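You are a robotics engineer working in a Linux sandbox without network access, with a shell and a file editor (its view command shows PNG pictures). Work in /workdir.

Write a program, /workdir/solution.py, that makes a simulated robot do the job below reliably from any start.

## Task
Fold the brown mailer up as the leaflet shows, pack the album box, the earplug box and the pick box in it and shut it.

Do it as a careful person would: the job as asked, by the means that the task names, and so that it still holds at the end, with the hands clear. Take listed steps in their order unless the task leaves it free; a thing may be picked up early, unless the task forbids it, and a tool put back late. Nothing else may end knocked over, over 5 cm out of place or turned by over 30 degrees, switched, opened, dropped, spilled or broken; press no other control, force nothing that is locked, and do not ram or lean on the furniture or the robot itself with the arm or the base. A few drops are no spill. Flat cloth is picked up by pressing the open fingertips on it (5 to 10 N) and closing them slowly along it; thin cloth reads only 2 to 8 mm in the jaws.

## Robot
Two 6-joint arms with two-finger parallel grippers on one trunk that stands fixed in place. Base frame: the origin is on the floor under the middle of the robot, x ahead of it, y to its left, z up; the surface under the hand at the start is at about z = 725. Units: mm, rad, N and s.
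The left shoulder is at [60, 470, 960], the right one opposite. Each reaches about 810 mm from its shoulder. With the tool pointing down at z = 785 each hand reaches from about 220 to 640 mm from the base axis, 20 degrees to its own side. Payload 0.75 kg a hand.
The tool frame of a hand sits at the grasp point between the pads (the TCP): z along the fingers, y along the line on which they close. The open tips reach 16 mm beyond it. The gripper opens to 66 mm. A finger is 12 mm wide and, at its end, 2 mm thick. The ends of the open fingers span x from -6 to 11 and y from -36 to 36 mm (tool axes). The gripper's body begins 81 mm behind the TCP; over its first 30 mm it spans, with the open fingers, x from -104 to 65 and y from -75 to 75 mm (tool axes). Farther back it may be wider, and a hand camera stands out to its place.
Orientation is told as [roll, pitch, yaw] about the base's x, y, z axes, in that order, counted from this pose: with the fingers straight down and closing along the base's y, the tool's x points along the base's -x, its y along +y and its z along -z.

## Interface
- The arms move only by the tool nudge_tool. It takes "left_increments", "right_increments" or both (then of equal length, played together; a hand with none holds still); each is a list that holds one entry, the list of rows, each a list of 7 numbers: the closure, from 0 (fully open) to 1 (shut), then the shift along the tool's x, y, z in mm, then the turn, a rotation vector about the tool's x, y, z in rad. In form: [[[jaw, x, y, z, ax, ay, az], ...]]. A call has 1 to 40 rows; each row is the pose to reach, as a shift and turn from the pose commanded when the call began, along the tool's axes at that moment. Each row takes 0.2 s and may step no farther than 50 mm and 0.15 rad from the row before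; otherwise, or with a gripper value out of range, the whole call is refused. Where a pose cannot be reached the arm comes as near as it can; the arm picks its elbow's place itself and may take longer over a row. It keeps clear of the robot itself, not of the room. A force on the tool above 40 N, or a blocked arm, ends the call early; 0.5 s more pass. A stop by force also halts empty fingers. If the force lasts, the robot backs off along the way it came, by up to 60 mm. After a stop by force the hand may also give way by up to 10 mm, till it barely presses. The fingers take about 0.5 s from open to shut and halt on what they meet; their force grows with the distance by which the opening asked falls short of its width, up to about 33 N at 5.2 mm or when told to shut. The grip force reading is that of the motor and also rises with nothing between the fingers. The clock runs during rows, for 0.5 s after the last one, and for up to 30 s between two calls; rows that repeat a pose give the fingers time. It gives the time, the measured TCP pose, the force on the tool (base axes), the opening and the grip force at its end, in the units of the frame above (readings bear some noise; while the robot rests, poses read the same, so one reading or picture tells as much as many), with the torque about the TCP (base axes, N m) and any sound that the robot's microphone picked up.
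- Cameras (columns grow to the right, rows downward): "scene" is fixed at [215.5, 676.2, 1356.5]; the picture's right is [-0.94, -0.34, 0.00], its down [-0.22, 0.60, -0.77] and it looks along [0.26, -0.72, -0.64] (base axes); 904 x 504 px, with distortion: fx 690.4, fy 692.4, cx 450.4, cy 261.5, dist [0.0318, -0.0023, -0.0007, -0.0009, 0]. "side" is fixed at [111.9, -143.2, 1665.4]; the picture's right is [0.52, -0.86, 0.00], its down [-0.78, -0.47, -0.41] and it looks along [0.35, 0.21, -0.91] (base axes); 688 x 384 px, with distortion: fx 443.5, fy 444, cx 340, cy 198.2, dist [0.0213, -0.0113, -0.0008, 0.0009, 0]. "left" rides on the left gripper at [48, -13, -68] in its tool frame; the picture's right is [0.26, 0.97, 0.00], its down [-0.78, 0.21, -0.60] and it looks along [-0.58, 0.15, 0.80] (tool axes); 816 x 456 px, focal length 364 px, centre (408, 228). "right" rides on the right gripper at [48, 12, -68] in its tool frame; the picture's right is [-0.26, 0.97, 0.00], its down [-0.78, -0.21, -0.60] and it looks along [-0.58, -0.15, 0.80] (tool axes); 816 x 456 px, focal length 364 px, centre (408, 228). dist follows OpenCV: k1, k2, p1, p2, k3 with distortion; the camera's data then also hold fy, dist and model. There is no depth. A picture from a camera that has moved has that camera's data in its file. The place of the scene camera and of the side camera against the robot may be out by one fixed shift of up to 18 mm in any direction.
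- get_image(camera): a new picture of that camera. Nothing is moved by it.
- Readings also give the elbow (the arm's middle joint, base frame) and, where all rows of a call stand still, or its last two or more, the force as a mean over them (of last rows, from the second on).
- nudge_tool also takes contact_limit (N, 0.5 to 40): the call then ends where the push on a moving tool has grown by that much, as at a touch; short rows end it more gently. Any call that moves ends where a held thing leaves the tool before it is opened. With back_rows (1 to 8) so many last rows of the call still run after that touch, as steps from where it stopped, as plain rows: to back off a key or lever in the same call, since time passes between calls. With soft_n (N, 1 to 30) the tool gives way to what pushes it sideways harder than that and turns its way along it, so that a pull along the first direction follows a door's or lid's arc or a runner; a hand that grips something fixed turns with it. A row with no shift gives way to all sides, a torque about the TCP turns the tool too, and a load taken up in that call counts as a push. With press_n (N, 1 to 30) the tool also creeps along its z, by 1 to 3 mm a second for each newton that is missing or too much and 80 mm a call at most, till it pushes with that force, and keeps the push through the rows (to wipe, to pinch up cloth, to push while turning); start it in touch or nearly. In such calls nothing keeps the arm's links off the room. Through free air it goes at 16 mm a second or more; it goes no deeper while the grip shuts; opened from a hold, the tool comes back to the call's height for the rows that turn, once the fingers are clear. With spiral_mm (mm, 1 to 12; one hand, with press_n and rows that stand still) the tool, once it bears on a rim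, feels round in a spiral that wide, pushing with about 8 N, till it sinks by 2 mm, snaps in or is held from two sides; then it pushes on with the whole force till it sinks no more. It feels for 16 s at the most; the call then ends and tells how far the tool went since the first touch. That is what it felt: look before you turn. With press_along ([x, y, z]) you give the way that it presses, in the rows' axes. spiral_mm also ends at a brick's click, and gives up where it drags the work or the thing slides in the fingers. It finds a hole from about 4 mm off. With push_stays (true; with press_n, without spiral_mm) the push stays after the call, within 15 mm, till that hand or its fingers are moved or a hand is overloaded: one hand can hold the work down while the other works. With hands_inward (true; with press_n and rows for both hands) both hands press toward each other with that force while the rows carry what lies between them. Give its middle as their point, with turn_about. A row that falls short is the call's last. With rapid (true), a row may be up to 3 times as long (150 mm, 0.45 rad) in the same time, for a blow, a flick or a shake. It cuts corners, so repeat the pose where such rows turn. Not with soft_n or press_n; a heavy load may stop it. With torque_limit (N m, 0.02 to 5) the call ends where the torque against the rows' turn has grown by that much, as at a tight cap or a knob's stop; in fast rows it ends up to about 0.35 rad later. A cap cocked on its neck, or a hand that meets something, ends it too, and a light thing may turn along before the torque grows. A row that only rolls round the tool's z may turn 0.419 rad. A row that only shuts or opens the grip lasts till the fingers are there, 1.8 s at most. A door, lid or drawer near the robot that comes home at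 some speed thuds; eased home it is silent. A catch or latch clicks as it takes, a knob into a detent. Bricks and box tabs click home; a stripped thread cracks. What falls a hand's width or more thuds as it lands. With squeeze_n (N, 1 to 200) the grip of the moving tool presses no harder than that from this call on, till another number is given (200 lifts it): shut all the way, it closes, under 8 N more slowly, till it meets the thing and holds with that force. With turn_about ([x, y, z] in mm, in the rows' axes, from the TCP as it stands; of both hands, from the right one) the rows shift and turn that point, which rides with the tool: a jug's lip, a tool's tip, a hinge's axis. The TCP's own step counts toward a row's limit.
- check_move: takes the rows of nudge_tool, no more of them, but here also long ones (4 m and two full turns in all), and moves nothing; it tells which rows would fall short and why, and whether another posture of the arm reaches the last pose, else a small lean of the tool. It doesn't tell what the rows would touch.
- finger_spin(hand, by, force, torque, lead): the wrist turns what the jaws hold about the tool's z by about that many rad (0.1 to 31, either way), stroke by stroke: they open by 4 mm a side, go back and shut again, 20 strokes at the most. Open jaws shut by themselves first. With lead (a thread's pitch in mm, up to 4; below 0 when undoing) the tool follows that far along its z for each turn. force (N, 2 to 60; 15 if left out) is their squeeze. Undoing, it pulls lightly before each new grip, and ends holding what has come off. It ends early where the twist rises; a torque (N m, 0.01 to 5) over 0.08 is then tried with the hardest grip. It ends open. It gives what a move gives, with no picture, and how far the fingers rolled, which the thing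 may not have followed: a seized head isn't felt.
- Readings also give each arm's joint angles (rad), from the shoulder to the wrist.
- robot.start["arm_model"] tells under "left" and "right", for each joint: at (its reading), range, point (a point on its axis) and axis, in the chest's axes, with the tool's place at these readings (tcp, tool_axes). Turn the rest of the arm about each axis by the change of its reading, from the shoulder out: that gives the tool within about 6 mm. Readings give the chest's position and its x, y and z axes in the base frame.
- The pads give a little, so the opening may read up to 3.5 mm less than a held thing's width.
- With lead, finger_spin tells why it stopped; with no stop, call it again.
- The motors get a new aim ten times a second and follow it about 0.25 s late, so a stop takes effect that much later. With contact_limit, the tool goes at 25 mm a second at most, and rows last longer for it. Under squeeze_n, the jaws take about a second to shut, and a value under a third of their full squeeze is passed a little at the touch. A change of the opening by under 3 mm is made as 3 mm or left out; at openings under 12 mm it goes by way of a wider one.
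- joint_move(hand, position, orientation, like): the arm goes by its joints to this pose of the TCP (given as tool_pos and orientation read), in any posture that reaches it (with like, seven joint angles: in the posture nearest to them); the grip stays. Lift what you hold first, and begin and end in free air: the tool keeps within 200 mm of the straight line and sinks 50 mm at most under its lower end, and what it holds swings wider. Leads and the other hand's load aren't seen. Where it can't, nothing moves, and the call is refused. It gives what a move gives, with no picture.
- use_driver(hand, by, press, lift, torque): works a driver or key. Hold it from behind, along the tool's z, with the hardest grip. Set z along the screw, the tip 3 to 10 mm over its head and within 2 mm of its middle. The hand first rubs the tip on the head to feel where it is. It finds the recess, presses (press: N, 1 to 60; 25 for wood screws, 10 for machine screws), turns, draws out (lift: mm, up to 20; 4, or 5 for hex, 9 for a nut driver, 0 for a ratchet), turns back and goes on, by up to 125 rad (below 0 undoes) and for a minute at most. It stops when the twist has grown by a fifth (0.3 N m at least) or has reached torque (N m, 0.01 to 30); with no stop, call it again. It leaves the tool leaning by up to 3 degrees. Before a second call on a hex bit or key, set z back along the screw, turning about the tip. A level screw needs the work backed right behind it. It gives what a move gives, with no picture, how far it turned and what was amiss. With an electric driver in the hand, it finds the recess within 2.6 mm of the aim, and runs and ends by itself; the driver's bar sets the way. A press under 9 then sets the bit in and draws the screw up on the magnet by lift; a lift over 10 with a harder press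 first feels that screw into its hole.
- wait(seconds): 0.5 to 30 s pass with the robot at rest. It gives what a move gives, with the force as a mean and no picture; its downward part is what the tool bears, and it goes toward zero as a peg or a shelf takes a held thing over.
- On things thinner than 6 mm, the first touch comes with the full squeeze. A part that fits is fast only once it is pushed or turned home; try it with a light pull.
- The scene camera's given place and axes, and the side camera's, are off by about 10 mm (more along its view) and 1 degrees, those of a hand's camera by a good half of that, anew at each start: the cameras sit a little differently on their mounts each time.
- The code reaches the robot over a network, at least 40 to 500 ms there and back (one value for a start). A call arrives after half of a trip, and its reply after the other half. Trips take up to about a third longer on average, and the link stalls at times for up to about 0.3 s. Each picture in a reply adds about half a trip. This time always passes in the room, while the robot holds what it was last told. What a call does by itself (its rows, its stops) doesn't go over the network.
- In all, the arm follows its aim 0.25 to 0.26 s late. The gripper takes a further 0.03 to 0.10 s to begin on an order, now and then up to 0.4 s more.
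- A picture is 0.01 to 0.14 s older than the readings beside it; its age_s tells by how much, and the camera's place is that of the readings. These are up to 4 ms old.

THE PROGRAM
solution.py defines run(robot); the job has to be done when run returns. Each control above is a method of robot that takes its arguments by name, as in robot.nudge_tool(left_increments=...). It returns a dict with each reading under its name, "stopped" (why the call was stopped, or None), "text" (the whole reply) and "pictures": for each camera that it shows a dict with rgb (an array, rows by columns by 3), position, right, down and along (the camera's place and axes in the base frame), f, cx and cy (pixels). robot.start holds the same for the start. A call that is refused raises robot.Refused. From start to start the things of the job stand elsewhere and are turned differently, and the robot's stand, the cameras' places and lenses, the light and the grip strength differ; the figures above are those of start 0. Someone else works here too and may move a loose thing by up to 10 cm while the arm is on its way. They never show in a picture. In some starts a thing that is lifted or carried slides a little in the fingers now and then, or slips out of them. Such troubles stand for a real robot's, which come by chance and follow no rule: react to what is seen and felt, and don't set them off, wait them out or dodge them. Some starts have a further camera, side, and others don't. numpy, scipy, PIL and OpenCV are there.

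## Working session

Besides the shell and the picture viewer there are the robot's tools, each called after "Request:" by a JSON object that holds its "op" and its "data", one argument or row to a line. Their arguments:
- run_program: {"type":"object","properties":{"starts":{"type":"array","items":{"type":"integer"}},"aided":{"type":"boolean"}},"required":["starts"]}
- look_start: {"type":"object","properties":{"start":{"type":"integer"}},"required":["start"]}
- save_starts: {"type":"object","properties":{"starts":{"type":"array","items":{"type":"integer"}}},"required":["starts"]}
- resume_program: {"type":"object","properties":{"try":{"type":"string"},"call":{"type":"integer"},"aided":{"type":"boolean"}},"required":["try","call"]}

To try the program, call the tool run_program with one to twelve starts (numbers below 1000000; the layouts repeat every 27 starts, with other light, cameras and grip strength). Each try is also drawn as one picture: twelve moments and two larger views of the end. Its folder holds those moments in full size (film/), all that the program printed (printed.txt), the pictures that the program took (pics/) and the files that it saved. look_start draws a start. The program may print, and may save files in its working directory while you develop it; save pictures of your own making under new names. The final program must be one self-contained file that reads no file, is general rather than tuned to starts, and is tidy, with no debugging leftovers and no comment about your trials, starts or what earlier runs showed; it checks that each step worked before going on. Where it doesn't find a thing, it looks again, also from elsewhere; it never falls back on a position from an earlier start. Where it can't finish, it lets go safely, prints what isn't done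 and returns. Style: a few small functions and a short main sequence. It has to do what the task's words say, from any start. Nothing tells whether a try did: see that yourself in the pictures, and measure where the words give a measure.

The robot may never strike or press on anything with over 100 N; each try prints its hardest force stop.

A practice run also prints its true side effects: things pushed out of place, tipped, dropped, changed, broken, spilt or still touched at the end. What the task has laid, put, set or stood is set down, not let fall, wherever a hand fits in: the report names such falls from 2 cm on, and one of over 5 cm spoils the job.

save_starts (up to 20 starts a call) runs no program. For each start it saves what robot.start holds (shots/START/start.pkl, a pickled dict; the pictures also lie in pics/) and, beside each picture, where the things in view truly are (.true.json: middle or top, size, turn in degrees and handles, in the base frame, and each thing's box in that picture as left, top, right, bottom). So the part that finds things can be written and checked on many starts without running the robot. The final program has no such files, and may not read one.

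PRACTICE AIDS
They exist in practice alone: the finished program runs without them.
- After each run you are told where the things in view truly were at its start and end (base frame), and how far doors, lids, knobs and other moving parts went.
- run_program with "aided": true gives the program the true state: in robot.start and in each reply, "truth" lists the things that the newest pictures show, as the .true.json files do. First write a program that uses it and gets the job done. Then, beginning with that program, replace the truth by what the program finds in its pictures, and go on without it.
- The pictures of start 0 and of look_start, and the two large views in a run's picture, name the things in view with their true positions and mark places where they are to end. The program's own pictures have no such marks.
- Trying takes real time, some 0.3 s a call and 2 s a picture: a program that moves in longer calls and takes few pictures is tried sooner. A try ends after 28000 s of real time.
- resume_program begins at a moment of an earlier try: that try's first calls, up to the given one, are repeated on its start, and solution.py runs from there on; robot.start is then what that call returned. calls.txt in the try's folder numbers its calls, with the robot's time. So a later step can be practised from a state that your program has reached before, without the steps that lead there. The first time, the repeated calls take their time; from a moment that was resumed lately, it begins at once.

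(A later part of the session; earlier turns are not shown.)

```bash
cd /workdir && cat s2/f_ops.py
```

```text
# ---------------------------------------------------------------- waypoints

FLAT, NONE = CARD + 0.2, (0, 0, 0)
FOLDING_SITE, PACKING_SITE = np.array([[362.0, 0, TABLE_Z, 0], [377.0, 0, TABLE_Z, 0]])


def at(pose, point, axes, width, finger=0, push=NONE):
    """The waypoint that puts a fingertip (+1 or -1 along the tool's y; 0: between them) on a point of a thing's frame."""
    R = rz(pose[3]) @ axes
    return Step(placed(pose, point) - R @ [4, finger * width / 2, 0], R, float(width), rz(pose[3]) @ push)


def way(arm, point, axes, width=0, finger=0, push=NONE):
    """A waypoint in the mailer's frame, told as for the left hand and mirrored for the right one."""
    flip, (yaw, lean, toward) = np.array([1, arm.side, 1]), axes
    return at(arm.body.mailer, flip * point, tool(yaw * arm.side, lean, toward * arm.side), width, finger * arm.side, flip * push)


def off(arm, step, u=0, v=0, z=0):
    """A waypoint without its push, shifted along the mailer's axes, v toward the arm's own side."""
    return step._replace(p=step.p + rz(arm.body.mailer[3]) @ (u, v * arm.side, z), push=np.zeros(3))


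OVERVIEWS = [(330, 290, 990), (330, 150, 990), (440, 330, 960)]


def overview(arm, place=OVERVIEWS[0]):
    """A waypoint high over the arm's own side of the table."""
    return Step(np.multiply(place, [1.0, arm.side, 1.0]), tool(0, 20, 0), 66.0)


def over_mailer(arm, point, axes):
    """A waypoint for a look at the mailer, kept away from the trunk however the mailer lies."""
    x, y, z, turn = arm.body.mailer
    yaw, lean, toward = axes
    return at(np.array([max(x, 300), y, z, np.clip(turn, -0.2, 0.2)]), np.multiply(point, [1, arm.side, 1]), tool(yaw * arm.side, lean, toward * arm.side), 66)


def retire(*arms):
    """Takes hands to where they are out of the way and look at the mailer."""
    arms[0].body.travel({arm: over_mailer(arm, (-20, 185, 165), (-90, 6, 90)) for arm in arms})


def back_off(arm):
    """Lets go, draws the hand back and up, and settles where it is commanded to be."""
    opened = arm.goal._replace(width=min(arm.width + 14, 66.0), push=np.zeros(3))
    drawn = opened._replace(p=opened.p - 55 * opened.R[:, 2] * (opened.p[2] < TABLE_Z + 160))
    raised = drawn._replace(p=np.maximum(drawn.p, (0, -np.inf, TABLE_Z + 140)) + (0, 40 * arm.side, 0))
    arm.move([opened], 200, hold=2)
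    arm.move([drawn, raised], 100)
    arm.body.jump(arm, raised)


def let_off(body):
    """Gets both hands clear after a mishap."""
    for arm in body.arms:
        try:
            back_off(arm)
        except (Stopped, body.robot.Refused) as problem:
            print(f"The {arm.hand} hand did not get clear: {problem}")


def pinch(arm, thing, least, most, squeeze=200):
    """Shuts the fingers on a panel; one that springs about between them can end the move early."""
    shut = arm.goal._replace(width=0.0)
    try:
        arm.move([shut], 80, hold=3, squeeze_n=squeeze)
    except Stopped:
        arm.move([shut], 80, hold=3)
    if not least < arm.width < most:
        raise Lost(f"the {thing} is not in the {arm.hand} hand")


# ---------------------------------------------------------------- holding the blank down

def press(arms, spot, axes, width, push, turn=0.0):
    """Sets the open fingertips on the flat card; turn (degrees) swivels both hands the same way."""
    def on(arm, v, z, force=NONE):
        return way(arm, (spot[0], spot[1] + v, z), np.add(axes, (turn * arm.side, 0, turn * arm.side)), width, push=force)
    body = arms[0].body
    body.travel({arm: on(arm, 45, 95) for arm in arms})
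    body.move({arm: [on(arm, 0, 35), on(arm, 0, 9)] for arm in arms}, 200, free=True)
    body.move({arm: [on(arm, 0, FLAT), on(arm, 0, FLAT, push)] for arm in arms}, 50)


def press_back(body, force=8):
    press(body.arms, (92, 84), (-90, 25, 90), 38, (0, 0, -force), -np.degrees(body.mailer[3]))
    return body.arms


def press_side(*arms, force=18):
    press(arms, (0, 144), (-90, 38, 90), 62, (0, 0, -force))


def press_sides(body):
    """Bears on both side walls, or on the farther one if the other is too near the trunk; returns the arms that do."""
    near, far = sorted(body.arms, key=lambda arm: way(arm, (0, 250, 0), NONE).p[0])
    arms = body.arms if way(near, (0, 250, 0), NONE).p[0] > 255 else [far]
    press_side(*arms, force=8)
    return arms


def let_go(*arms):
    arms[0].body.move({arm: [off(arm, arm.goal), off(arm, arm.goal, z=30), off(arm, arm.goal, v=45, z=92)] for arm in arms}, 180, rest=False)


def drag(arms, goal):
    """Slides the mailer to another pose under the hands that bear on it, and lets go."""
    body, paths = arms[0].body, {}
    start, poses = body.mailer, np.linspace(body.mailer, goal, 6)
    for arm in arms:
        own = rz(start[3]).T @ (arm.goal.p - start[:3])
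        places = [placed(pose, own) for pose in poses]
        paths[arm] = [Step(p, rz(pose[3] - start[3]) @ arm.goal.R, arm.goal.width, 3.5 * d / max(np.linalg.norm(d), 1) - (0, 0, 6))
                      for pose, p, d in zip(poses, places, np.gradient(places, axis=0))]
    body.move(paths, 60, hold=2, rest=False)
    body.mailer = goal
    let_go(*arms)


# ---------------------------------------------------------------- front and back wall

END = {"front": -1, "back": 1}


def prise_ear(arm, holder, wall):
    """Pushes a fingertip against the rim of a flat ear and swings the ear up by it, so that it stays a little raised."""
    u, rim, radius, axes = 82 * END[wall], 124.7, 44.7, (0, 25, 90)

    def on_rim(angle, force, down=0):
        c, s = np.cos(np.radians(angle)), np.sin(np.radians(angle))
        return way(arm, (u, rim - radius + radius * c + s, CARD / 2 + radius * s - c), axes, 40, 1, (0, -force * c, -force * s - down))
    press([holder], (u, 30), (-90, 25, 90), 46, (0, -4, -17))
    arm.travel(way(arm, (u, rim + 20, 60), axes, 40, 1))
    arm.move([way(arm, (u, rim + 7, z), axes, 40, 1) for z in (30, 6)], 200, free=True)
    arm.move([way(arm, (u, rim + 6, 1), axes, 40, 1, (0, 0, f)) for f in (0, -3)] + [on_rim(0, 0, 3), on_rim(0, 10, 3)], 30, rest=False)
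    arm.move([on_rim(0, 10), on_rim(3, 10), on_rim(7, 10)], 3, rest=False)
    arm.move([on_rim(a, 10 - a / 15) for a in (12, 20, 30, 40, 57)], 22, rest=False)
    arm.move([off(arm, arm.goal), off(arm, arm.goal, v=25, z=8), off(arm, arm.goal, v=35, z=50)], 120, rest=False)
    let_go(holder)
    arm.body.angles[wall + " ear", arm.side] = 24


def under_wall(arm, wall, angle):
    """The lower finger under the end of the front or back wall."""
    spot = 104 * END[wall], np.interp(angle, (0, 30, 60, 90), (77, 73, 68, 62))
    place, push = face({wall: angle}, wall, spot, np.interp(angle, (0, 15, 40), (0, 3.3, 2.6)))
    if wall == "front":
        axes = np.clip(angle - 20, 0, 75), np.interp(angle, (0, 90, 130), (53, 55, 42)), 90
    else:
        axes = -np.clip(angle - 50, 0, 25), np.interp(angle, (0, 30), (53, 60)), 90
    return way(arm, place, axes, 60, 1, push + (0, np.interp(angle, (0, 20, 60), (-4, -2, 0)), 0))


def raise_wall(arm, holder, wall):
    """Slides a finger under the raised ear and swings the wall up."""
    def low(v, z, push=NONE):
        return way(arm, (104 * END[wall], v, z), (0, 53, 90), 60, 1, push)
    if wall == "back":
        top, rest = 80, 35
        press([holder], (-24, 25), (-90, 25, 90), 46, (0, -1, -16))
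    else:
        top, rest = 104, 52
        press([holder], (6, 53), (-180, 0, 0), 48, (0, 0, -20))
    arm.travel(low(150, 50))
    arm.move([low(142, 25), low(142, 7)], 150, free=True)
    arm.move([low(110, 5.5), low(90, 5, (0, -1, 0)), under_wall(arm, wall, 5)], 45, rest=False)
    arm.move([under_wall(arm, wall, a) for a in np.linspace(8, top, 24)], 50, hold=4, rest=False)
    arm.move([off(arm, under_wall(arm, wall, a)) for a in np.linspace(top - 7, rest - 8, 5)], 100)
    arm.move([off(arm, arm.goal, v=65, z=10), off(arm, arm.goal, v=95, z=40)], 150)
    let_go(holder)
    arm.body.angles[wall] = rest


def swing_lid(arm):
    """Swings the back wall over by the far end of the lid."""
    def behind(angle, force):
        place, push = face({"back": angle}, "tuck", (232, 52), force)
        return way(arm, place, (-np.clip(angle + 25, 55, 95), 60, 90), 40, 1, push)
    start = arm.body.angles["back"] - 5
    first, last = behind(start, 0), behind(66, 0)
    arm.travel(off(arm, first, -70, 130, 50))
    arm.move([off(arm, first, v=50), first], 200, free=True)
    arm.move([behind(a, 0.7) for a in np.linspace(start + 2, 135, 9)], 130, hold=6, rest=False)
    arm.move([behind(a, 0) for a in np.linspace(135, 66, 6)] + [off(arm, last, v=95), off(arm, last, -70, 140)], 200)
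    arm.body.angles.update(back=66, lid=3)


# For each wall: its angle, the fingertips' distance from its crease and their v, the tool's axes, and the push.
OVERFOLD = {
    "back": [(55, 82, 64, (0, 60, 61), 0), (75, 88, 62, (0, 60, 57), 1), (100, 102, 44, (0, 55, 46), 1.5), (122, 88, 22, (0, 45, 35), 2.5),
             (135, 66, 12, (0, 35, 30), 4), (145, 60, 10, (0, 30, 30), 7), (155, 60, 10, (0, 28, 30), 11), (165, 60, 10, (0, 26, 30), 15)],
    "front": [(31, 73, 10, (180, 2, 180), 0), (44, 63, 10, (180, 6, 180), 1), (62, 59, 10, (180, 10, 180), 1.5),
              (80, 58, 10, (180, 14, 180), 2), (100, 58, 10, (180, 17, 180), 2.5), (122, 59, 10, (180, 20, 180), 3),
              (135, 59, 10, (180, 22, 180), 4), (141, 59, 10, (180, 23, 180), 5), (146, 59, 10, (180, 24, 180), 7), (151, 59, 10, (180, 25, 180), 9)]}


def on_wall(arm, wall, angle, r, v, axes, force):
    place, push = face({wall: angle}, wall, ((49 + r) * END[wall], v), force)
    return way(arm, place, axes, push=push)


def overfold(arm, wall):
    """Presses a wall far beyond upright, so that it springs back to about upright."""
    path = [on_wall(arm, wall, *row) for row in OVERFOLD[wall]]
    if wall == "back":
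        way_in = [off(arm, path[0], *shift) for shift in ((-20, 140, 50), (0, 100, 35), (0, 50, 8))]
        way_out = [off(arm, path[1], *shift) for shift in ((0, 110, 45), (-30, 150, 50))]
    else:
        way_in = [off(arm, path[0], *shift) for shift in ((0, 60, 110), (0, 0, 60))]
        way_out = [off(arm, path[2], *shift) for shift in ((-5, 10, 45), (-5, 120, 80))]
    arm.travel(way_in[0])
    arm.move([*way_in[1:], path[0]], 200, free=True)
    arm.move(path[1:-3], 80, rest=False)
    arm.move(path[-3:], 15, hold=15, rest=False)
    arm.move([off(arm, step) for step in path[:1 if wall == "front" else 0:-1]] + way_out, 140)
    rest, ears = (89, -23) if wall == "back" else (83, -10)
    arm.body.angles.update({wall: rest, (wall + " ear", 1): ears, (wall + " ear", -1): ears})


def stand_back(arm, angle):
    """Pushes the back wall upright again."""
    def behind(back, toward, force):
        place, push = face({"back": back, "lid": 4}, "lid", (131, 62), force)
        return way(arm, place, (0, 60, toward), push=push)
    path = [behind(64, 54, 0), behind(78, 50, 0.5), behind(angle, 46, 1)]
    aside = [off(arm, path[0], -45, 185, 25), off(arm, path[0], v=120, z=25)]
    arm.travel(aside[0])
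    arm.move([aside[1], off(arm, path[0], v=40), path[0]], 200)
    arm.move(path[1:], 80, hold=10, rest=False)
    arm.move([off(arm, path[1]), off(arm, path[0], v=30), *aside[::-1]], 150)
    arm.body.angles["back"] = 85


# ---------------------------------------------------------------- ears and side walls

def on_front(arm, z, width, push=0):
    return way(arm, (-50.5, 36 + 0.6 * (z - 50), z), (-90, 33, 90), width, push=(0, 0, -push))


def grip_front(arm):
    """Takes the front wall between the fingers, sets the mailer right by it, and bears down on it."""
    arm.travel(off(arm, on_front(arm, 105, 50), v=40, z=15))
    arm.move([on_front(arm, z, 50) for z in (105, 50)], 200, free=True)
    pinch(arm, "front wall", 1, 6)
    arm.body.mailer = PACKING_SITE
    arm.move([on_front(arm, 50, 0), on_front(arm, 50, 0, 12)], 40)


def leave_front(arm):
    held = off(arm, arm.goal)
    opened = held._replace(width=30.0)
    arm.move([held])
    arm.move([opened, opened._replace(width=31.0), off(arm, opened, v=36, z=60), off(arm, opened, v=80, z=80)], 150)


def on_ear(arm, wall, angle, force=0.0):
    ear = wall + " ear", 1
    if wall == "front":
        place, push = face({wall: 90, ear: angle}, ear, (-80, 114), force)
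        return way(arm, place - (np.interp(angle, (0, 60, 135), (6, 5, 0)), 0, 0), (5, 56, 98), push=push)
    place, push = face({wall: 86 + 5.5 * force * np.cos(np.radians(angle)), ear: angle}, ear, (73, 114), force)
    return way(arm, place + (np.interp(angle, (0, 60, 135), (4, 3, 0)), 0, 0), (-60, 60, np.interp(angle, (0, 90), (95, 110))), push=push)


def fold_ear(arm, wall):
    first, last = on_ear(arm, wall, -68), on_ear(arm, wall, 70)
    arm.travel(off(arm, first, v=100, z=50))
    arm.move([off(arm, first, v=45, z=10), first], 200, free=True)
    arm.move([on_ear(arm, wall, a, 2) for a in np.linspace(-40, 139 + 3 * END[wall], 14)], 50, hold=12, rest=False)
    arm.move([on_ear(arm, wall, a) for a in (120, 95)] + [last, off(arm, last, v=55, z=20), off(arm, last, v=120, z=55)], 130)
    arm.body.angles[wall + " ear", arm.side] = 75


def side_angles(outer, rolled, side=1):
    top = min(0.75 * rolled, 90)
    return {("outer", side): outer, ("top", side): top, ("inner", side): rolled - top}


def under_side(arm, angle, force=0.0):
    place, push = face(side_angles(angle, min(angle, 12) * force), ("inner", 1), (-15, 208), force)
    return way(arm, place, (0, 53, 90), 56, 1, push)


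def raise_side(arm, holder):
    """The holder lifts the mailer, so that a finger gets under the side wall's end; that finger swings the wall up."""
    def low(v, z):
        return way(arm, (-15, v, z), (0, 53, 90), 56, 1)
    body, held = arm.body, holder.goal
    tilt = rz(body.mailer[3]) @ rx(np.radians(6) * arm.side) @ rz(-body.mailer[3])
    arm.travel(low(250, 70))
    body.move({holder: [off(holder, held), off(holder, held, z=16)._replace(R=tilt @ held.R)], arm: [low(250, 50), low(250, 7)]}, 150)
    arm.move([low(208, 6.5)])
    body.move({holder: [off(holder, held), held], arm: [under_side(arm, a) for a in (6, 10)]}, 60, rest=False)
    arm.move([under_side(arm, a, 1) for a in np.linspace(20, 88, 8)], rest=False)
    arm.move([under_side(arm, a) for a in (70, 45)] + [off(arm, under_side(arm, 45), 0, v, z) for v, z in ((55, 0), (60, 65))], 200)
    body.angles.update(side_angles(42, 0, arm.side))


def leaning(out, back):
    """The axes of a hand that closes along v and leans to its own side and toward the robot by these angles."""
    R = rx(-np.radians(out)) @ ry(-np.radians(back))
    lean, toward = np.degrees(np.arccos(R[2, 2])), np.degrees(np.arctan2(R[1, 2], R[0, 2]))
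    return np.degrees(rotvec((tool(0, lean, toward) @ DOWN).T @ R)[2]), lean, toward


def rolling(arm, outer, rolled, force=2.0):
    """One finger on the inner wall; the hand twists so that the other one ends outside of the outer wall."""
    spot = np.interp(rolled, (30, 110), (0, 10)), np.interp(rolled, (10, 70, 110, 160), (208, 200, 200, 204))
< truncated lines 312-404 >
...uck" else ("wing", arm.side)
    arm.move([on_flap(arm, hold, np.interp(a, (0, 45), (angles["lid"], lid)), a) for a in np.linspace(angles.get(flap, 0), top, 9)], 200, hold=8)
    arm.move([on_flap(arm, hold, lid, a) for a in np.linspace(top, top - 48, 5)], 200)
    angles.update({flap: top - 48, "lid": lid})


def pinch_flap(arm, hold):
    lid, angle = arm.body.angles["lid"], arm.body.angles.get(hold[0] if hold[0] == "tuck" else ("wing", arm.side), 0)
    first = on_flap(arm, hold, lid, angle, 66, 45)
    arm.travel(off(arm, first, -30, 50))
    arm.move([first, on_flap(arm, hold, lid, angle, 66)], 150, free=True)
    pinch(arm, "lid's flap", 1, 6)


def release_flap(arm, then, out=55):
    opened = off(arm, arm.goal)._replace(width=22.0)
    drawn = opened._replace(p=opened.p - out * opened.R[:, 2])
    arm.move([opened, drawn], 120)
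    arm.move([off(arm, drawn, *then)], 200)


def bend_wing(arm):
    pinch_flap(arm, WING_HOLD)
    fold_flap(arm, WING_HOLD, -15, 120)
    release_flap(arm, (-20, 120, 0))


def on_wing(arm, lid, angle, r, force=0.0):
    place, push = face({"back": 89, "lid": lid, WING: angle}, WING, (179, 72 + r), force)
    return way(arm, place, (0, 58, 90), push=push)


def lead_wings_in(driver, pusher):
    """One hand swings the lid down by the wing that it pinches, while the other one holds the other wing in."""
    def both(rows):
        return {driver: [on_flap(driver, DRIVING_HOLD, lid, 52 + 44 * t, down=down) for lid, t, down in rows],
                pusher: [on_wing(pusher, lid, 62 + 35 * t, 33, 2 * t) for lid, t, down in rows]}
    body, lid = driver.body, driver.body.angles["lid"]
    start = min(lid, 8)
    first = on_wing(pusher, start, 35, 36)
    driver.move([on_flap(driver, DRIVING_HOLD, a, body.angles["wing", driver.side], down=3) for a in np.linspace(lid, start, 5)], 80)
    pusher.travel(off(pusher, first, v=50))
    pusher.move([first, on_wing(pusher, start, 58, 34)], free=True)
    body.move(both([(start, t, 4) for t in (0, 0.3, 0.6, 1)]), hold=2, rest=False)
    body.move(both([(a, 1, 4) for a in np.linspace(start, 10, 4)] + [(20, 1, 3), (28, 1, 3), (38, 1, 2), (48, 1, 2)]), 80, hold=4, rest=False)
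    body.move({pusher: [off(pusher, pusher.goal, v=70, z=10)], driver: [on_flap(driver, DRIVING_HOLD, 44, 90, down=2)]})
    body.angles.update({"lid": 42, ("wing", 1): 88, ("wing", -1): 88})


def on_lid(arm, angle, r, force=0.0, over=0.0):
    place, push = face({"back": 90, "lid": angle}, "lid", (120 + r, 0), 1)
    return way(arm, place - over * push, (-30, 40, 62), push=force * push)


def back_lid(arm):
    """Sets the fingertips behind the lid's crease, where they keep the mailer from tipping."""
    lid = arm.body.angles["lid"]
    arm.travel(off(arm, on_lid(arm, lid, 24, over=20), -20, 130, 70))
    arm.move([on_lid(arm, lid, 24, over=over) for over in (20, 0)], free=True)


def leave_lid(arm):
    clear = on_lid(arm, 30, 24, over=25)
    arm.move([clear, off(arm, clear, -10, 140, 70)], 150)


def before_tuck(arm, lid, tuck, force=0.0, over=0.0):
    place, push = face({"back": 90, "lid": lid, "tuck": tuck}, "tuck", (np.interp(tuck, (60, 110), (264, 256)), 0), 1)
    return way(arm, place - over * push, (0, 54, 180), push=force * push)


def tuck_in(arm, presser):
    """One hand holds the tuck flap in till its end is behind the front wall; the other one presses the lid down."""
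    body, lid, tuck = arm.body, arm.body.angles["lid"], arm.body.angles["tuck"]
    first, stop = before_tuck(arm, lid, tuck, over=25), way(arm, (-52, 0, 55), (0, 47, 180))
    body.travel({arm: off(arm, first, 20, 70, 70), presser: off(presser, on_lid(presser, lid, 70, over=20), -20, 130, 30)})
    body.move({arm: [first], presser: [on_lid(presser, lid, 70, over=over) for over in (20, 3)]}, 120, free=True)
    rows = [(lid, tuck, 1), ((lid + 42) / 2, (tuck + 85) / 2, 1.5), (42, 85, 1.5)]
    body.move({arm: [before_tuck(arm, *row) for row in rows], presser: [on_lid(presser, a, 70, over=2) for a, _, _ in rows]}, 40, rest=False)
    body.move({arm: [before_tuck(arm, 43, a, 2) for a in (98, 107, 115)], presser: [on_lid(presser, 43, 70, 2.5)]}, 40, hold=2, rest=False)
    body.move({arm: [before_tuck(arm, a, 112, 2) for a in (50, 57)], presser: [on_lid(presser, a, 70, 4) for a in (51, 59)]}, 30, hold=3, rest=False)
    arm.move([off(arm, arm.goal, -26, 0, 2), off(arm, stop, -10), stop], 60)
    presser.move([on_lid(presser, a, 70, 4) for a in (66, 74, 82, 91)] + [on_lid(presser, 92, 70, 7)], 40, hold=5)
    body.move({presser: [on_lid(presser, 90, 70, over=10), off(presser, on_lid(presser, 90, 70, over=90), v=130)],
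               arm: [off(arm, stop, -12, 0, 10), off(arm, stop, 0, 70, 110)]}, 120)
    body.angles.update({"lid": 90, "tuck": 88})


def press_top(arm, u, v, force):
    """Presses the shut fingertips on the top of the mailer."""
    def over(z, push=0):
        return way(arm, (u, v, z), (-90, 0, 0), push=(0, 0, -push))
    arm.travel(off(arm, over(140), v=40))
    arm.move([over(125), over(85)], 150)
    arm.move([over(74), over(73, force)], 40, hold=4)
    arm.move([over(74), over(125), off(arm, over(150), v=100)], 150)


# ---------------------------------------------------------------- the boxes

GRIP_HEIGHT = 6.0
HAND_CORNERS = np.array([(-104, 0, -97), (65, 0, -84), (20, 76, -95), (20, -76, -95), (-30, 76, -95), (-30, -76, -95)])
LEAFLET_X, LEAFLET_SLOPE, LEAFLET_HALF, TRUNK_X, TRUNK_Z = 585, np.radians(60), 310, 180, 833
MOUTH = prism(mirrored([(-47, 74), (47, 74)]), 1) + (0, 0, 71)
PARKING_X = {"earplug": 510, "pick": 610, "album": 500}


def find_boxes(body, names):
    """Looks over the table, from one place after another, till these boxes are found."""
    missing = set(names)
    for place in OVERVIEWS:
        body.travel({arm: overview(arm, place) for arm in body.arms})
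        views = look_round(body, *body.arms)
        body.table = table_middle(views) if body.table is None else body.table
        for name in list(missing):
            pose = spot(views, name, abs(PLAN[..., 1] - body.table) < TABLE_HALF)
            pose = pose if pose is None else fit_box(views, name, pose)
            if pose is not None:
                body.boxes[name] = pose
                missing.remove(name)
        if not missing:
            return
    raise Failed("not found: the " + " and the ".join(name + " box" for name in missing))


def sight_box(arm, name):
    """Looks at a box from close by; returns by how much (mm) it lies elsewhere than was thought."""
    old = arm.body.boxes[name]
    pose = fit_box([look(arm.body, arm.hand)], name, old)
    if pose is None:
        raise Lost(f"the {name} box is not where it was seen")
    pose[3] = old[3] + (pose[3] - old[3] + np.pi / 2) % np.pi - np.pi / 2
    arm.body.boxes[name] = pose
    return np.linalg.norm((pose - old) * [1, 1, 0, 40])


def grasp_at(pose, hold, height=0.0):
    """The hand over a box; near the trunk it leans away a little."""
    yaw, lean, turn = hold
    away = rz(-pose[3] - turn) @ ry(np.interp(pose[0], (250, 300), (0.14, 0))) @ rz(pose[3] + turn)
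    return at(pose + [0, 0, 0, turn], (0, 0, GRIP_HEIGHT + height), away @ tool(yaw, lean, 180), 66)


def room(arm, pose, hold):
    """How easily the arm reaches a box with this hold, clear of the leaflet and the trunk; from 0 up it does."""
    low, high = grasp_at(pose, hold), grasp_at(pose, hold, 90)
    x, y, z = (low.p + HAND_CORNERS @ low.R.T).T
    leaflet = np.maximum((z - TABLE_Z) * np.cos(LEAFLET_SLOPE) - (x - max(LEAFLET_X, pose[0] + 40)) * np.sin(LEAFLET_SLOPE), abs(y - arm.body.table) - LEAFLET_HALF)
    return min(arm.ease(low) - 5, arm.ease(high) - 5, max(leaflet.min() / 20, -4), np.maximum(x - TRUNK_X, z - TRUNK_Z).min(), 0.8)


def hold_for(arm, name):
    """The first hold (the hand's yaw and lean on the box, and the box's end) that has room."""
    kinds = [(0, 0), (0, 20)] if name == "album" else [(180, 10), (180, 17), (180, 25), (0, 25)]
    return max(((yaw, lean, turn) for yaw, lean in kinds for turn in (0, np.pi)), key=lambda hold: room(arm, arm.body.boxes[name], hold))


def box_in_hand(arm, name):
    return abs(arm.width - BOXES[name][1] + 1.5) < 5


def check_box(arm, name):
    if not box_in_hand(arm, name):
        raise Lost(f"the {name} box is not in the {arm.hand} hand")


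def hover(arm, name, height):
    """Brings the open hand to that height over a box, looks at it from there, and returns the hold."""
    boxes = arm.body.boxes
    for _ in range(3):
        hold = hold_for(arm, name)
        arm.travel(grasp_at(boxes[name], hold, 90))
        arm.move([grasp_at(boxes[name], hold, height)], 150, free=True)
        if sight_box(arm, name) < 12:
            return hold
        arm.move([off(arm, arm.goal, z=90 - height)], 150)
    raise Lost(f"the {name} box does not lie still")


def pick_up(arm, name, hold):
    arm.move([grasp_at(arm.body.boxes[name], hold, z) for z in (20, 0)], 120, free=True)
    arm.move([arm.goal._replace(width=0.0)], 200, hold=3, squeeze_n=15)
    arm.move([off(arm, arm.goal, z=45)], 150)
    check_box(arm, name)


def slipped(arm, name, hold):
    """Looks at the held box; returns how it has shifted and turned in the tool's axes."""
    grasp, (p, R) = grasp_at(PACKING_SITE, hold), arm.pose()
    own = (placed(PACKING_SITE, box_solid(name)) - grasp.p) @ grasp.R

    def slip(x):
        return np.array([x[0], 0, x[1]]), ry(np.radians(x[2]))
    trials = [varied(3, i, np.arange(-5, 6) * step) for i, step in enumerate((4, 2, 5))]
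    x, share = fit([look(arm.body, arm.hand)], name, lambda x: [p + (own @ slip(x)[1].T + slip(x)[0]) @ R.T], np.zeros(3), np.array([5, 2, 4]), trials)
    if share < 0.5 or abs(x[0]) > 14 or abs(x[2]) > 9:
        raise Lost(f"the {name} box slid in the fingers")
    return slip(x)


def lower(arm, name, path):
    """Takes the held box down the end of a path, lets go of it and goes back along the whole path."""
    arm.move([step._replace(width=0.0) for step in path[-3:-1]], 100, free=True)
    arm.move([path[-1]._replace(width=0.0)], 60)
    check_box(arm, name)
    path = [step._replace(width=BOXES[name][1] + 7.0) for step in path[::-1]]
    arm.move(path[:1], 400, hold=2)
    arm.move(path, 130)


def way_down(pose, hold):
    return [grasp_at(pose, hold, z)._replace(width=0.0) for z in (45, 28, 10, 1)]


def set_down(arm, name, hold, path):
    """Carries the held box along the path, allowing for how it sits in the fingers."""
    arm.travel(path[0])
    arm.move(path[1:-2], 150, free=True)
    check_box(arm, name)
    shift, turn = slipped(arm, name, hold)
    lower(arm, name, path[:-3] + [step._replace(p=step.p - step.R @ turn.T @ shift, R=step.R @ turn.T) for step in path[-3:]])


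def transfer(arm, name, hold, path):
    """Takes a box to the end of a path; if that fails with the box still in the hand, it goes back to where it lay."""
    back = way_down(arm.body.boxes[name], hold)
    pick_up(arm, name, hold)
    try:
        set_down(arm, name, hold, path)
    except Failed:
        if box_in_hand(arm, name):
            arm.move([off(arm, arm.goal, z=max(path[0].p[2] - arm.goal.p[2], 0)), path[0]], 150)
            arm.travel(back[0])
            lower(arm, name, back)
        raise


def way_in(arm, name, hold):
    """The path that takes a held box into the tray, onto those before it."""
    height = CARD + 16 * list(BOXES).index(name) + GRIP_HEIGHT + 2
    if name == "album":
        R, u, height = ry(np.radians(-9)) @ tool(-90 * arm.side, hold[1], 90 * arm.side), 6, height + 6
    else:
        lean = 22 if hold[0] == 0 else min(hold[1], 12)
        R, u, height = tool(hold[0], lean, 180), 4, height + 40 * np.sin(np.radians(hold[1] - lean))
    path = [at(arm.body.mailer, (u - back, 0, z), R, 0) for back, z in ((6, 110), (0, 95), (0, height + 10), (0, height))]
    return [off(arm, path[0], -20, 210, 0), *path]


def grown(cells, by):
    return cv2.dilate(cells, cv2.getStructuringElement(cv2.MORPH_ELLIPSE, (2 * (by // CELL) + 1,) * 2))


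def first_site(body):
    return np.array([np.clip(body.mailer[0], 297, 335), 0, TABLE_Z, 0])


def work_area(body):
    """The cells of the plan that the blank and the hands will sweep."""
    site = first_site(body)
    far = max(site[0] + 145, 435)
    hands = mirrored([(200, 285), (310, 285), (310, 385), (410, 385), (410, 265), (far, 265), (far, 190), (560, 190), (640, 150)])
    swept = [on_plan(pose, OUTLINE) for pose in np.linspace(body.mailer, site, 12)] + [on_plan(np.zeros(4), hands)]
    return grown(np.max(swept, axis=0), 12)


def footprint(name, pose):
    """The cells that a box covers, and those that the fingers need beside it."""
    return on_plan(pose, box_outline(name)), on_plan(pose, mirrored([(-14, 42), (14, 42)]))


def free_place(arm, name, hold):
    """A pose beside the work where a box can be set down with this hold, or None."""
    body, aside = arm.body, abs(PLAN[..., 1] - arm.body.table)
    others, fingers = np.max([footprint(other, pose) for other, pose in body.boxes.items() if other != name], axis=0)
    taken = np.any([work_area(body), grown(others, 8), fingers, aside > TABLE_HALF, (aside < LEAFLET_HALF) & (PLAN[..., 0] > LEAFLET_X)], axis=0)
    places = [np.array([x, v * arm.side, TABLE_Z, np.radians(yaw)]) for x in range(470, 650, 10) for v in range(230, 400, 10) for yaw in range(0, 360, 30)]
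    places.sort(key=lambda pose: np.linalg.norm(pose[:2] - (PARKING_X[name], 300 * arm.side)) + 20 * (1 - np.cos(pose[3] + hold[2])))
    for pose in places:
        box, beside = footprint(name, pose)
        if not (taken & box | others & beside).any() and room(arm, pose, hold) > 0:
            return pose


def way_aside(arm, name, hold):
    pose = free_place(arm, name, hold)
    if pose is None:
        raise Failed(f"there is no free place for the {name} box")
    return way_down(pose, hold)


def arm_for(body, name):
    return body.left if body.boxes[name][1] > 0 else body.right


def in_tray(body, name):
    """Whether the hands' cameras see a box through the tray's mouth."""
    retire(*body.arms)
    views = [look(body, arm.hand) for arm in body.arms]
    for view in views:
        view.focus(name)
    return covered(views, [placed(body.mailer, MOUTH)])[0] > 2500


def carry(body, name, path_for):
    """Moves a box with the nearer hand, and looks for it anew if it gets lost."""
    for height in (32, 32, 50, 24, 40):
        arm = arm_for(body, name)
        body.travel({arm: overview(arm) for arm in body.arms})
        try:
            hold = hover(arm, name, height)
            return transfer(arm, name, hold, path_for(arm, name, hold))
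        except (Lost, Stopped) as problem:
            print("Trying again:", problem)
            let_off(body)
            if body.fast and in_tray(body, name):
                return
            find_boxes(body, [name])
    raise Failed(f"the {name} box could not be moved")
```

```bash
cd /workdir && sed -n 305,408p s2/f_ops.py
```

```text
    lean, toward = np.degrees(np.arccos(R[2, 2])), np.degrees(np.arctan2(R[1, 2], R[0, 2]))
    return np.degrees(rotvec((tool(0, lean, toward) @ DOWN).T @ R)[2]), lean, toward


def rolling(arm, outer, rolled, force=2.0):
    """One finger on the inner wall; the hand twists so that the other one ends outside of the outer wall."""
    spot = np.interp(rolled, (30, 110), (0, 10)), np.interp(rolled, (10, 70, 110, 160), (208, 200, 200, 204))
    place, push = face(side_angles(outer, rolled), ("inner", 1), spot, force)
    out = np.interp(rolled, (0, 12, 45, 90, 135, 180), (56, 48, 30, 18, 10, 2))
    width = np.clip((90 - place[1]) / np.cos(np.radians(out)), 0, 64) + np.interp(rolled, (60, 90, 150), (64, 6, 0))
    yaw, lean, toward = leaning(out, np.interp(rolled, (0, 45, 80, 110), (0, 5, 14, 20)))
    return way(arm, place, (yaw - np.interp(rolled, (0, 12, 50), (90, 120, 180)), lean, toward), min(width, 64), 1, push)


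def astride(arm, z, width, v=80, push=0):
    return way(arm, (12, v, z), (-180, 19, 180), width, push=(0, 0, -push))


def roll_side(arm):
    """Stands the side wall up, rolls it over the ears and squeezes it flat."""
    first = rolling(arm, 34, 0, 0)
    arm.travel(off(arm, first, v=70, z=85))
    arm.move([off(arm, first, v=60, z=15), off(arm, first, v=35, z=-5), first], 200)
    arm.move([rolling(arm, *row) for row in [(50, 3), (70, 10), (90, 12)]], 90, rest=False)
    arm.move([rolling(arm, 90, a) for a in (30, 45, 60, 75, 90)], 90, rest=False)
    arm.move([rolling(arm, 90, a) for a in (105, 120, 135, 150)] + [astride(arm, 15, 38, 66)], 60, rest=False)
    arm.move([astride(arm, 16, 24, 73), astride(arm, 18, 9), astride(arm, 18, 0)], 25, hold=3, squeeze_n=200)
    if not ("click" in arm.body.heard or seat(arm)):
        raise Failed(f"the {arm.hand} wall did not lock")
    locked = {"front": 90, "back": 90, ("front ear", arm.side): 90, ("back ear", arm.side): 90, **side_angles(90, 180, arm.side)}
    arm.body.angles.update(locked)
    arm.body.fast.update(locked)


def seat(arm):
    """Slides the fingers down the rolled wall; tells whether its tab clicked into the slot."""
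    for squeeze in (11, 14, 17):
        arm.move([astride(arm, 18, 13)], 200)
        arm.move([astride(arm, 18, 0)], 200, hold=3, squeeze_n=squeeze)
        heard = arm.body.heard
        arm.move([astride(arm, 16, 0, push=10), astride(arm, 8, 0, push=10 + squeeze)], 20, hold=3)
        if "click" in heard + arm.body.heard:
            return True
    return False


def leave_side(arm):
    held = off(arm, arm.goal)
    opened = held._replace(width=30.0)
    arm.move([held, off(arm, opened, z=2)], squeeze_n=200)
    arm.move([off(arm, opened, -26, 0, 76), off(arm, opened, -34, 50, 102)], 200)


def open_lid(arm):
    """Bends the lid back, out of the way of the hands."""
    def inside(angle, force=0.0):
        place, push = face({"back": 89, "lid": angle}, "lid", (190, 50), -force)
        return way(arm, place, (-90, 55, 158), push=push)
    first = inside(22)
    arm.travel(off(arm, first, -40, 90))
    arm.move([off(arm, first, -25, 30), first], 200)
    arm.move([inside(a, 1) for a in np.linspace(5, -62, 6)], 80, hold=8, rest=False)
    arm.move([inside(a) for a in np.linspace(-62, 0, 4)] + [off(arm, first, -30, 110)], 150)
    arm.body.angles["lid"] = -27


# ---------------------------------------------------------------- the lid

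WING = "wing", 1
WINGS_IN = {("wing", side): (72, 115) for side in SIDE.values()}
# A hold on a flap: the flap, the spot on it, the bearing from which the hand comes, and which finger is inside.
WING_HOLD, DRIVING_HOLD, TUCK_HOLD = (WING, (176, 114), 30, -1), (WING, (179, 107), 20, -1), ("tuck", (254, 54), 72, 1)


def on_side(arm, z, width, push=0):
    return way(arm, (-17 - 0.4 * (z - 58), 80, z), (-180, 25, 180), width, push=(0, 0, -push))


def grip_side(arm):
    """Takes a rolled wall between the fingers, sets the mailer right by it, and bears down on it."""
    arm.travel(off(arm, on_side(arm, 100, 36), v=70, z=20))
    arm.move([on_side(arm, z, 36) for z in (100, 58)], 150, free=True)
    pinch(arm, "side wall", 6, 13, squeeze=14)
    arm.body.mailer = PACKING_SITE
    arm.move([on_side(arm, 58, 0), on_side(arm, 58, 0, 4)], 40)


def on_flap(arm, hold, lid, angle, width=0, out=0, down=0):
    """The fingers astride of one of the lid's flaps."""
    flap, spot, bearing, sign = hold
    toward = np.cos(np.radians(bearing)), np.sin(np.radians(bearing)), 0
    own = np.array([(0, 0, 0), toward, (0, 0, 1)]) + (*spot, CARD / 2)
    place, behind, inside = folded({"back": 89, "lid": lid, flap: angle}, flap, own) * [1, arm.side, 1]
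    y, z = (inside - place) * arm.side * sign, place - behind
    return at(arm.body.mailer, place - out * z, np.c_[np.cross(y, z), y, z], width, push=(0, 0, -down))


def fold_flap(arm, hold, lid, top):
    """Pinches a flap of the lid, folds it to the top angle with the lid at that angle, and lets it spring back in the grip."""
    angles, flap = arm.body.angles, hold[0] if hold[0] == "tuck" else ("wing", arm.side)
    arm.move([on_flap(arm, hold, np.interp(a, (0, 45), (angles["lid"], lid)), a) for a in np.linspace(angles.get(flap, 0), top, 9)], 200, hold=8)
    arm.move([on_flap(arm, hold, lid, a) for a in np.linspace(top, top - 48, 5)], 200)
    angles.update({flap: top - 48, "lid": lid})
```

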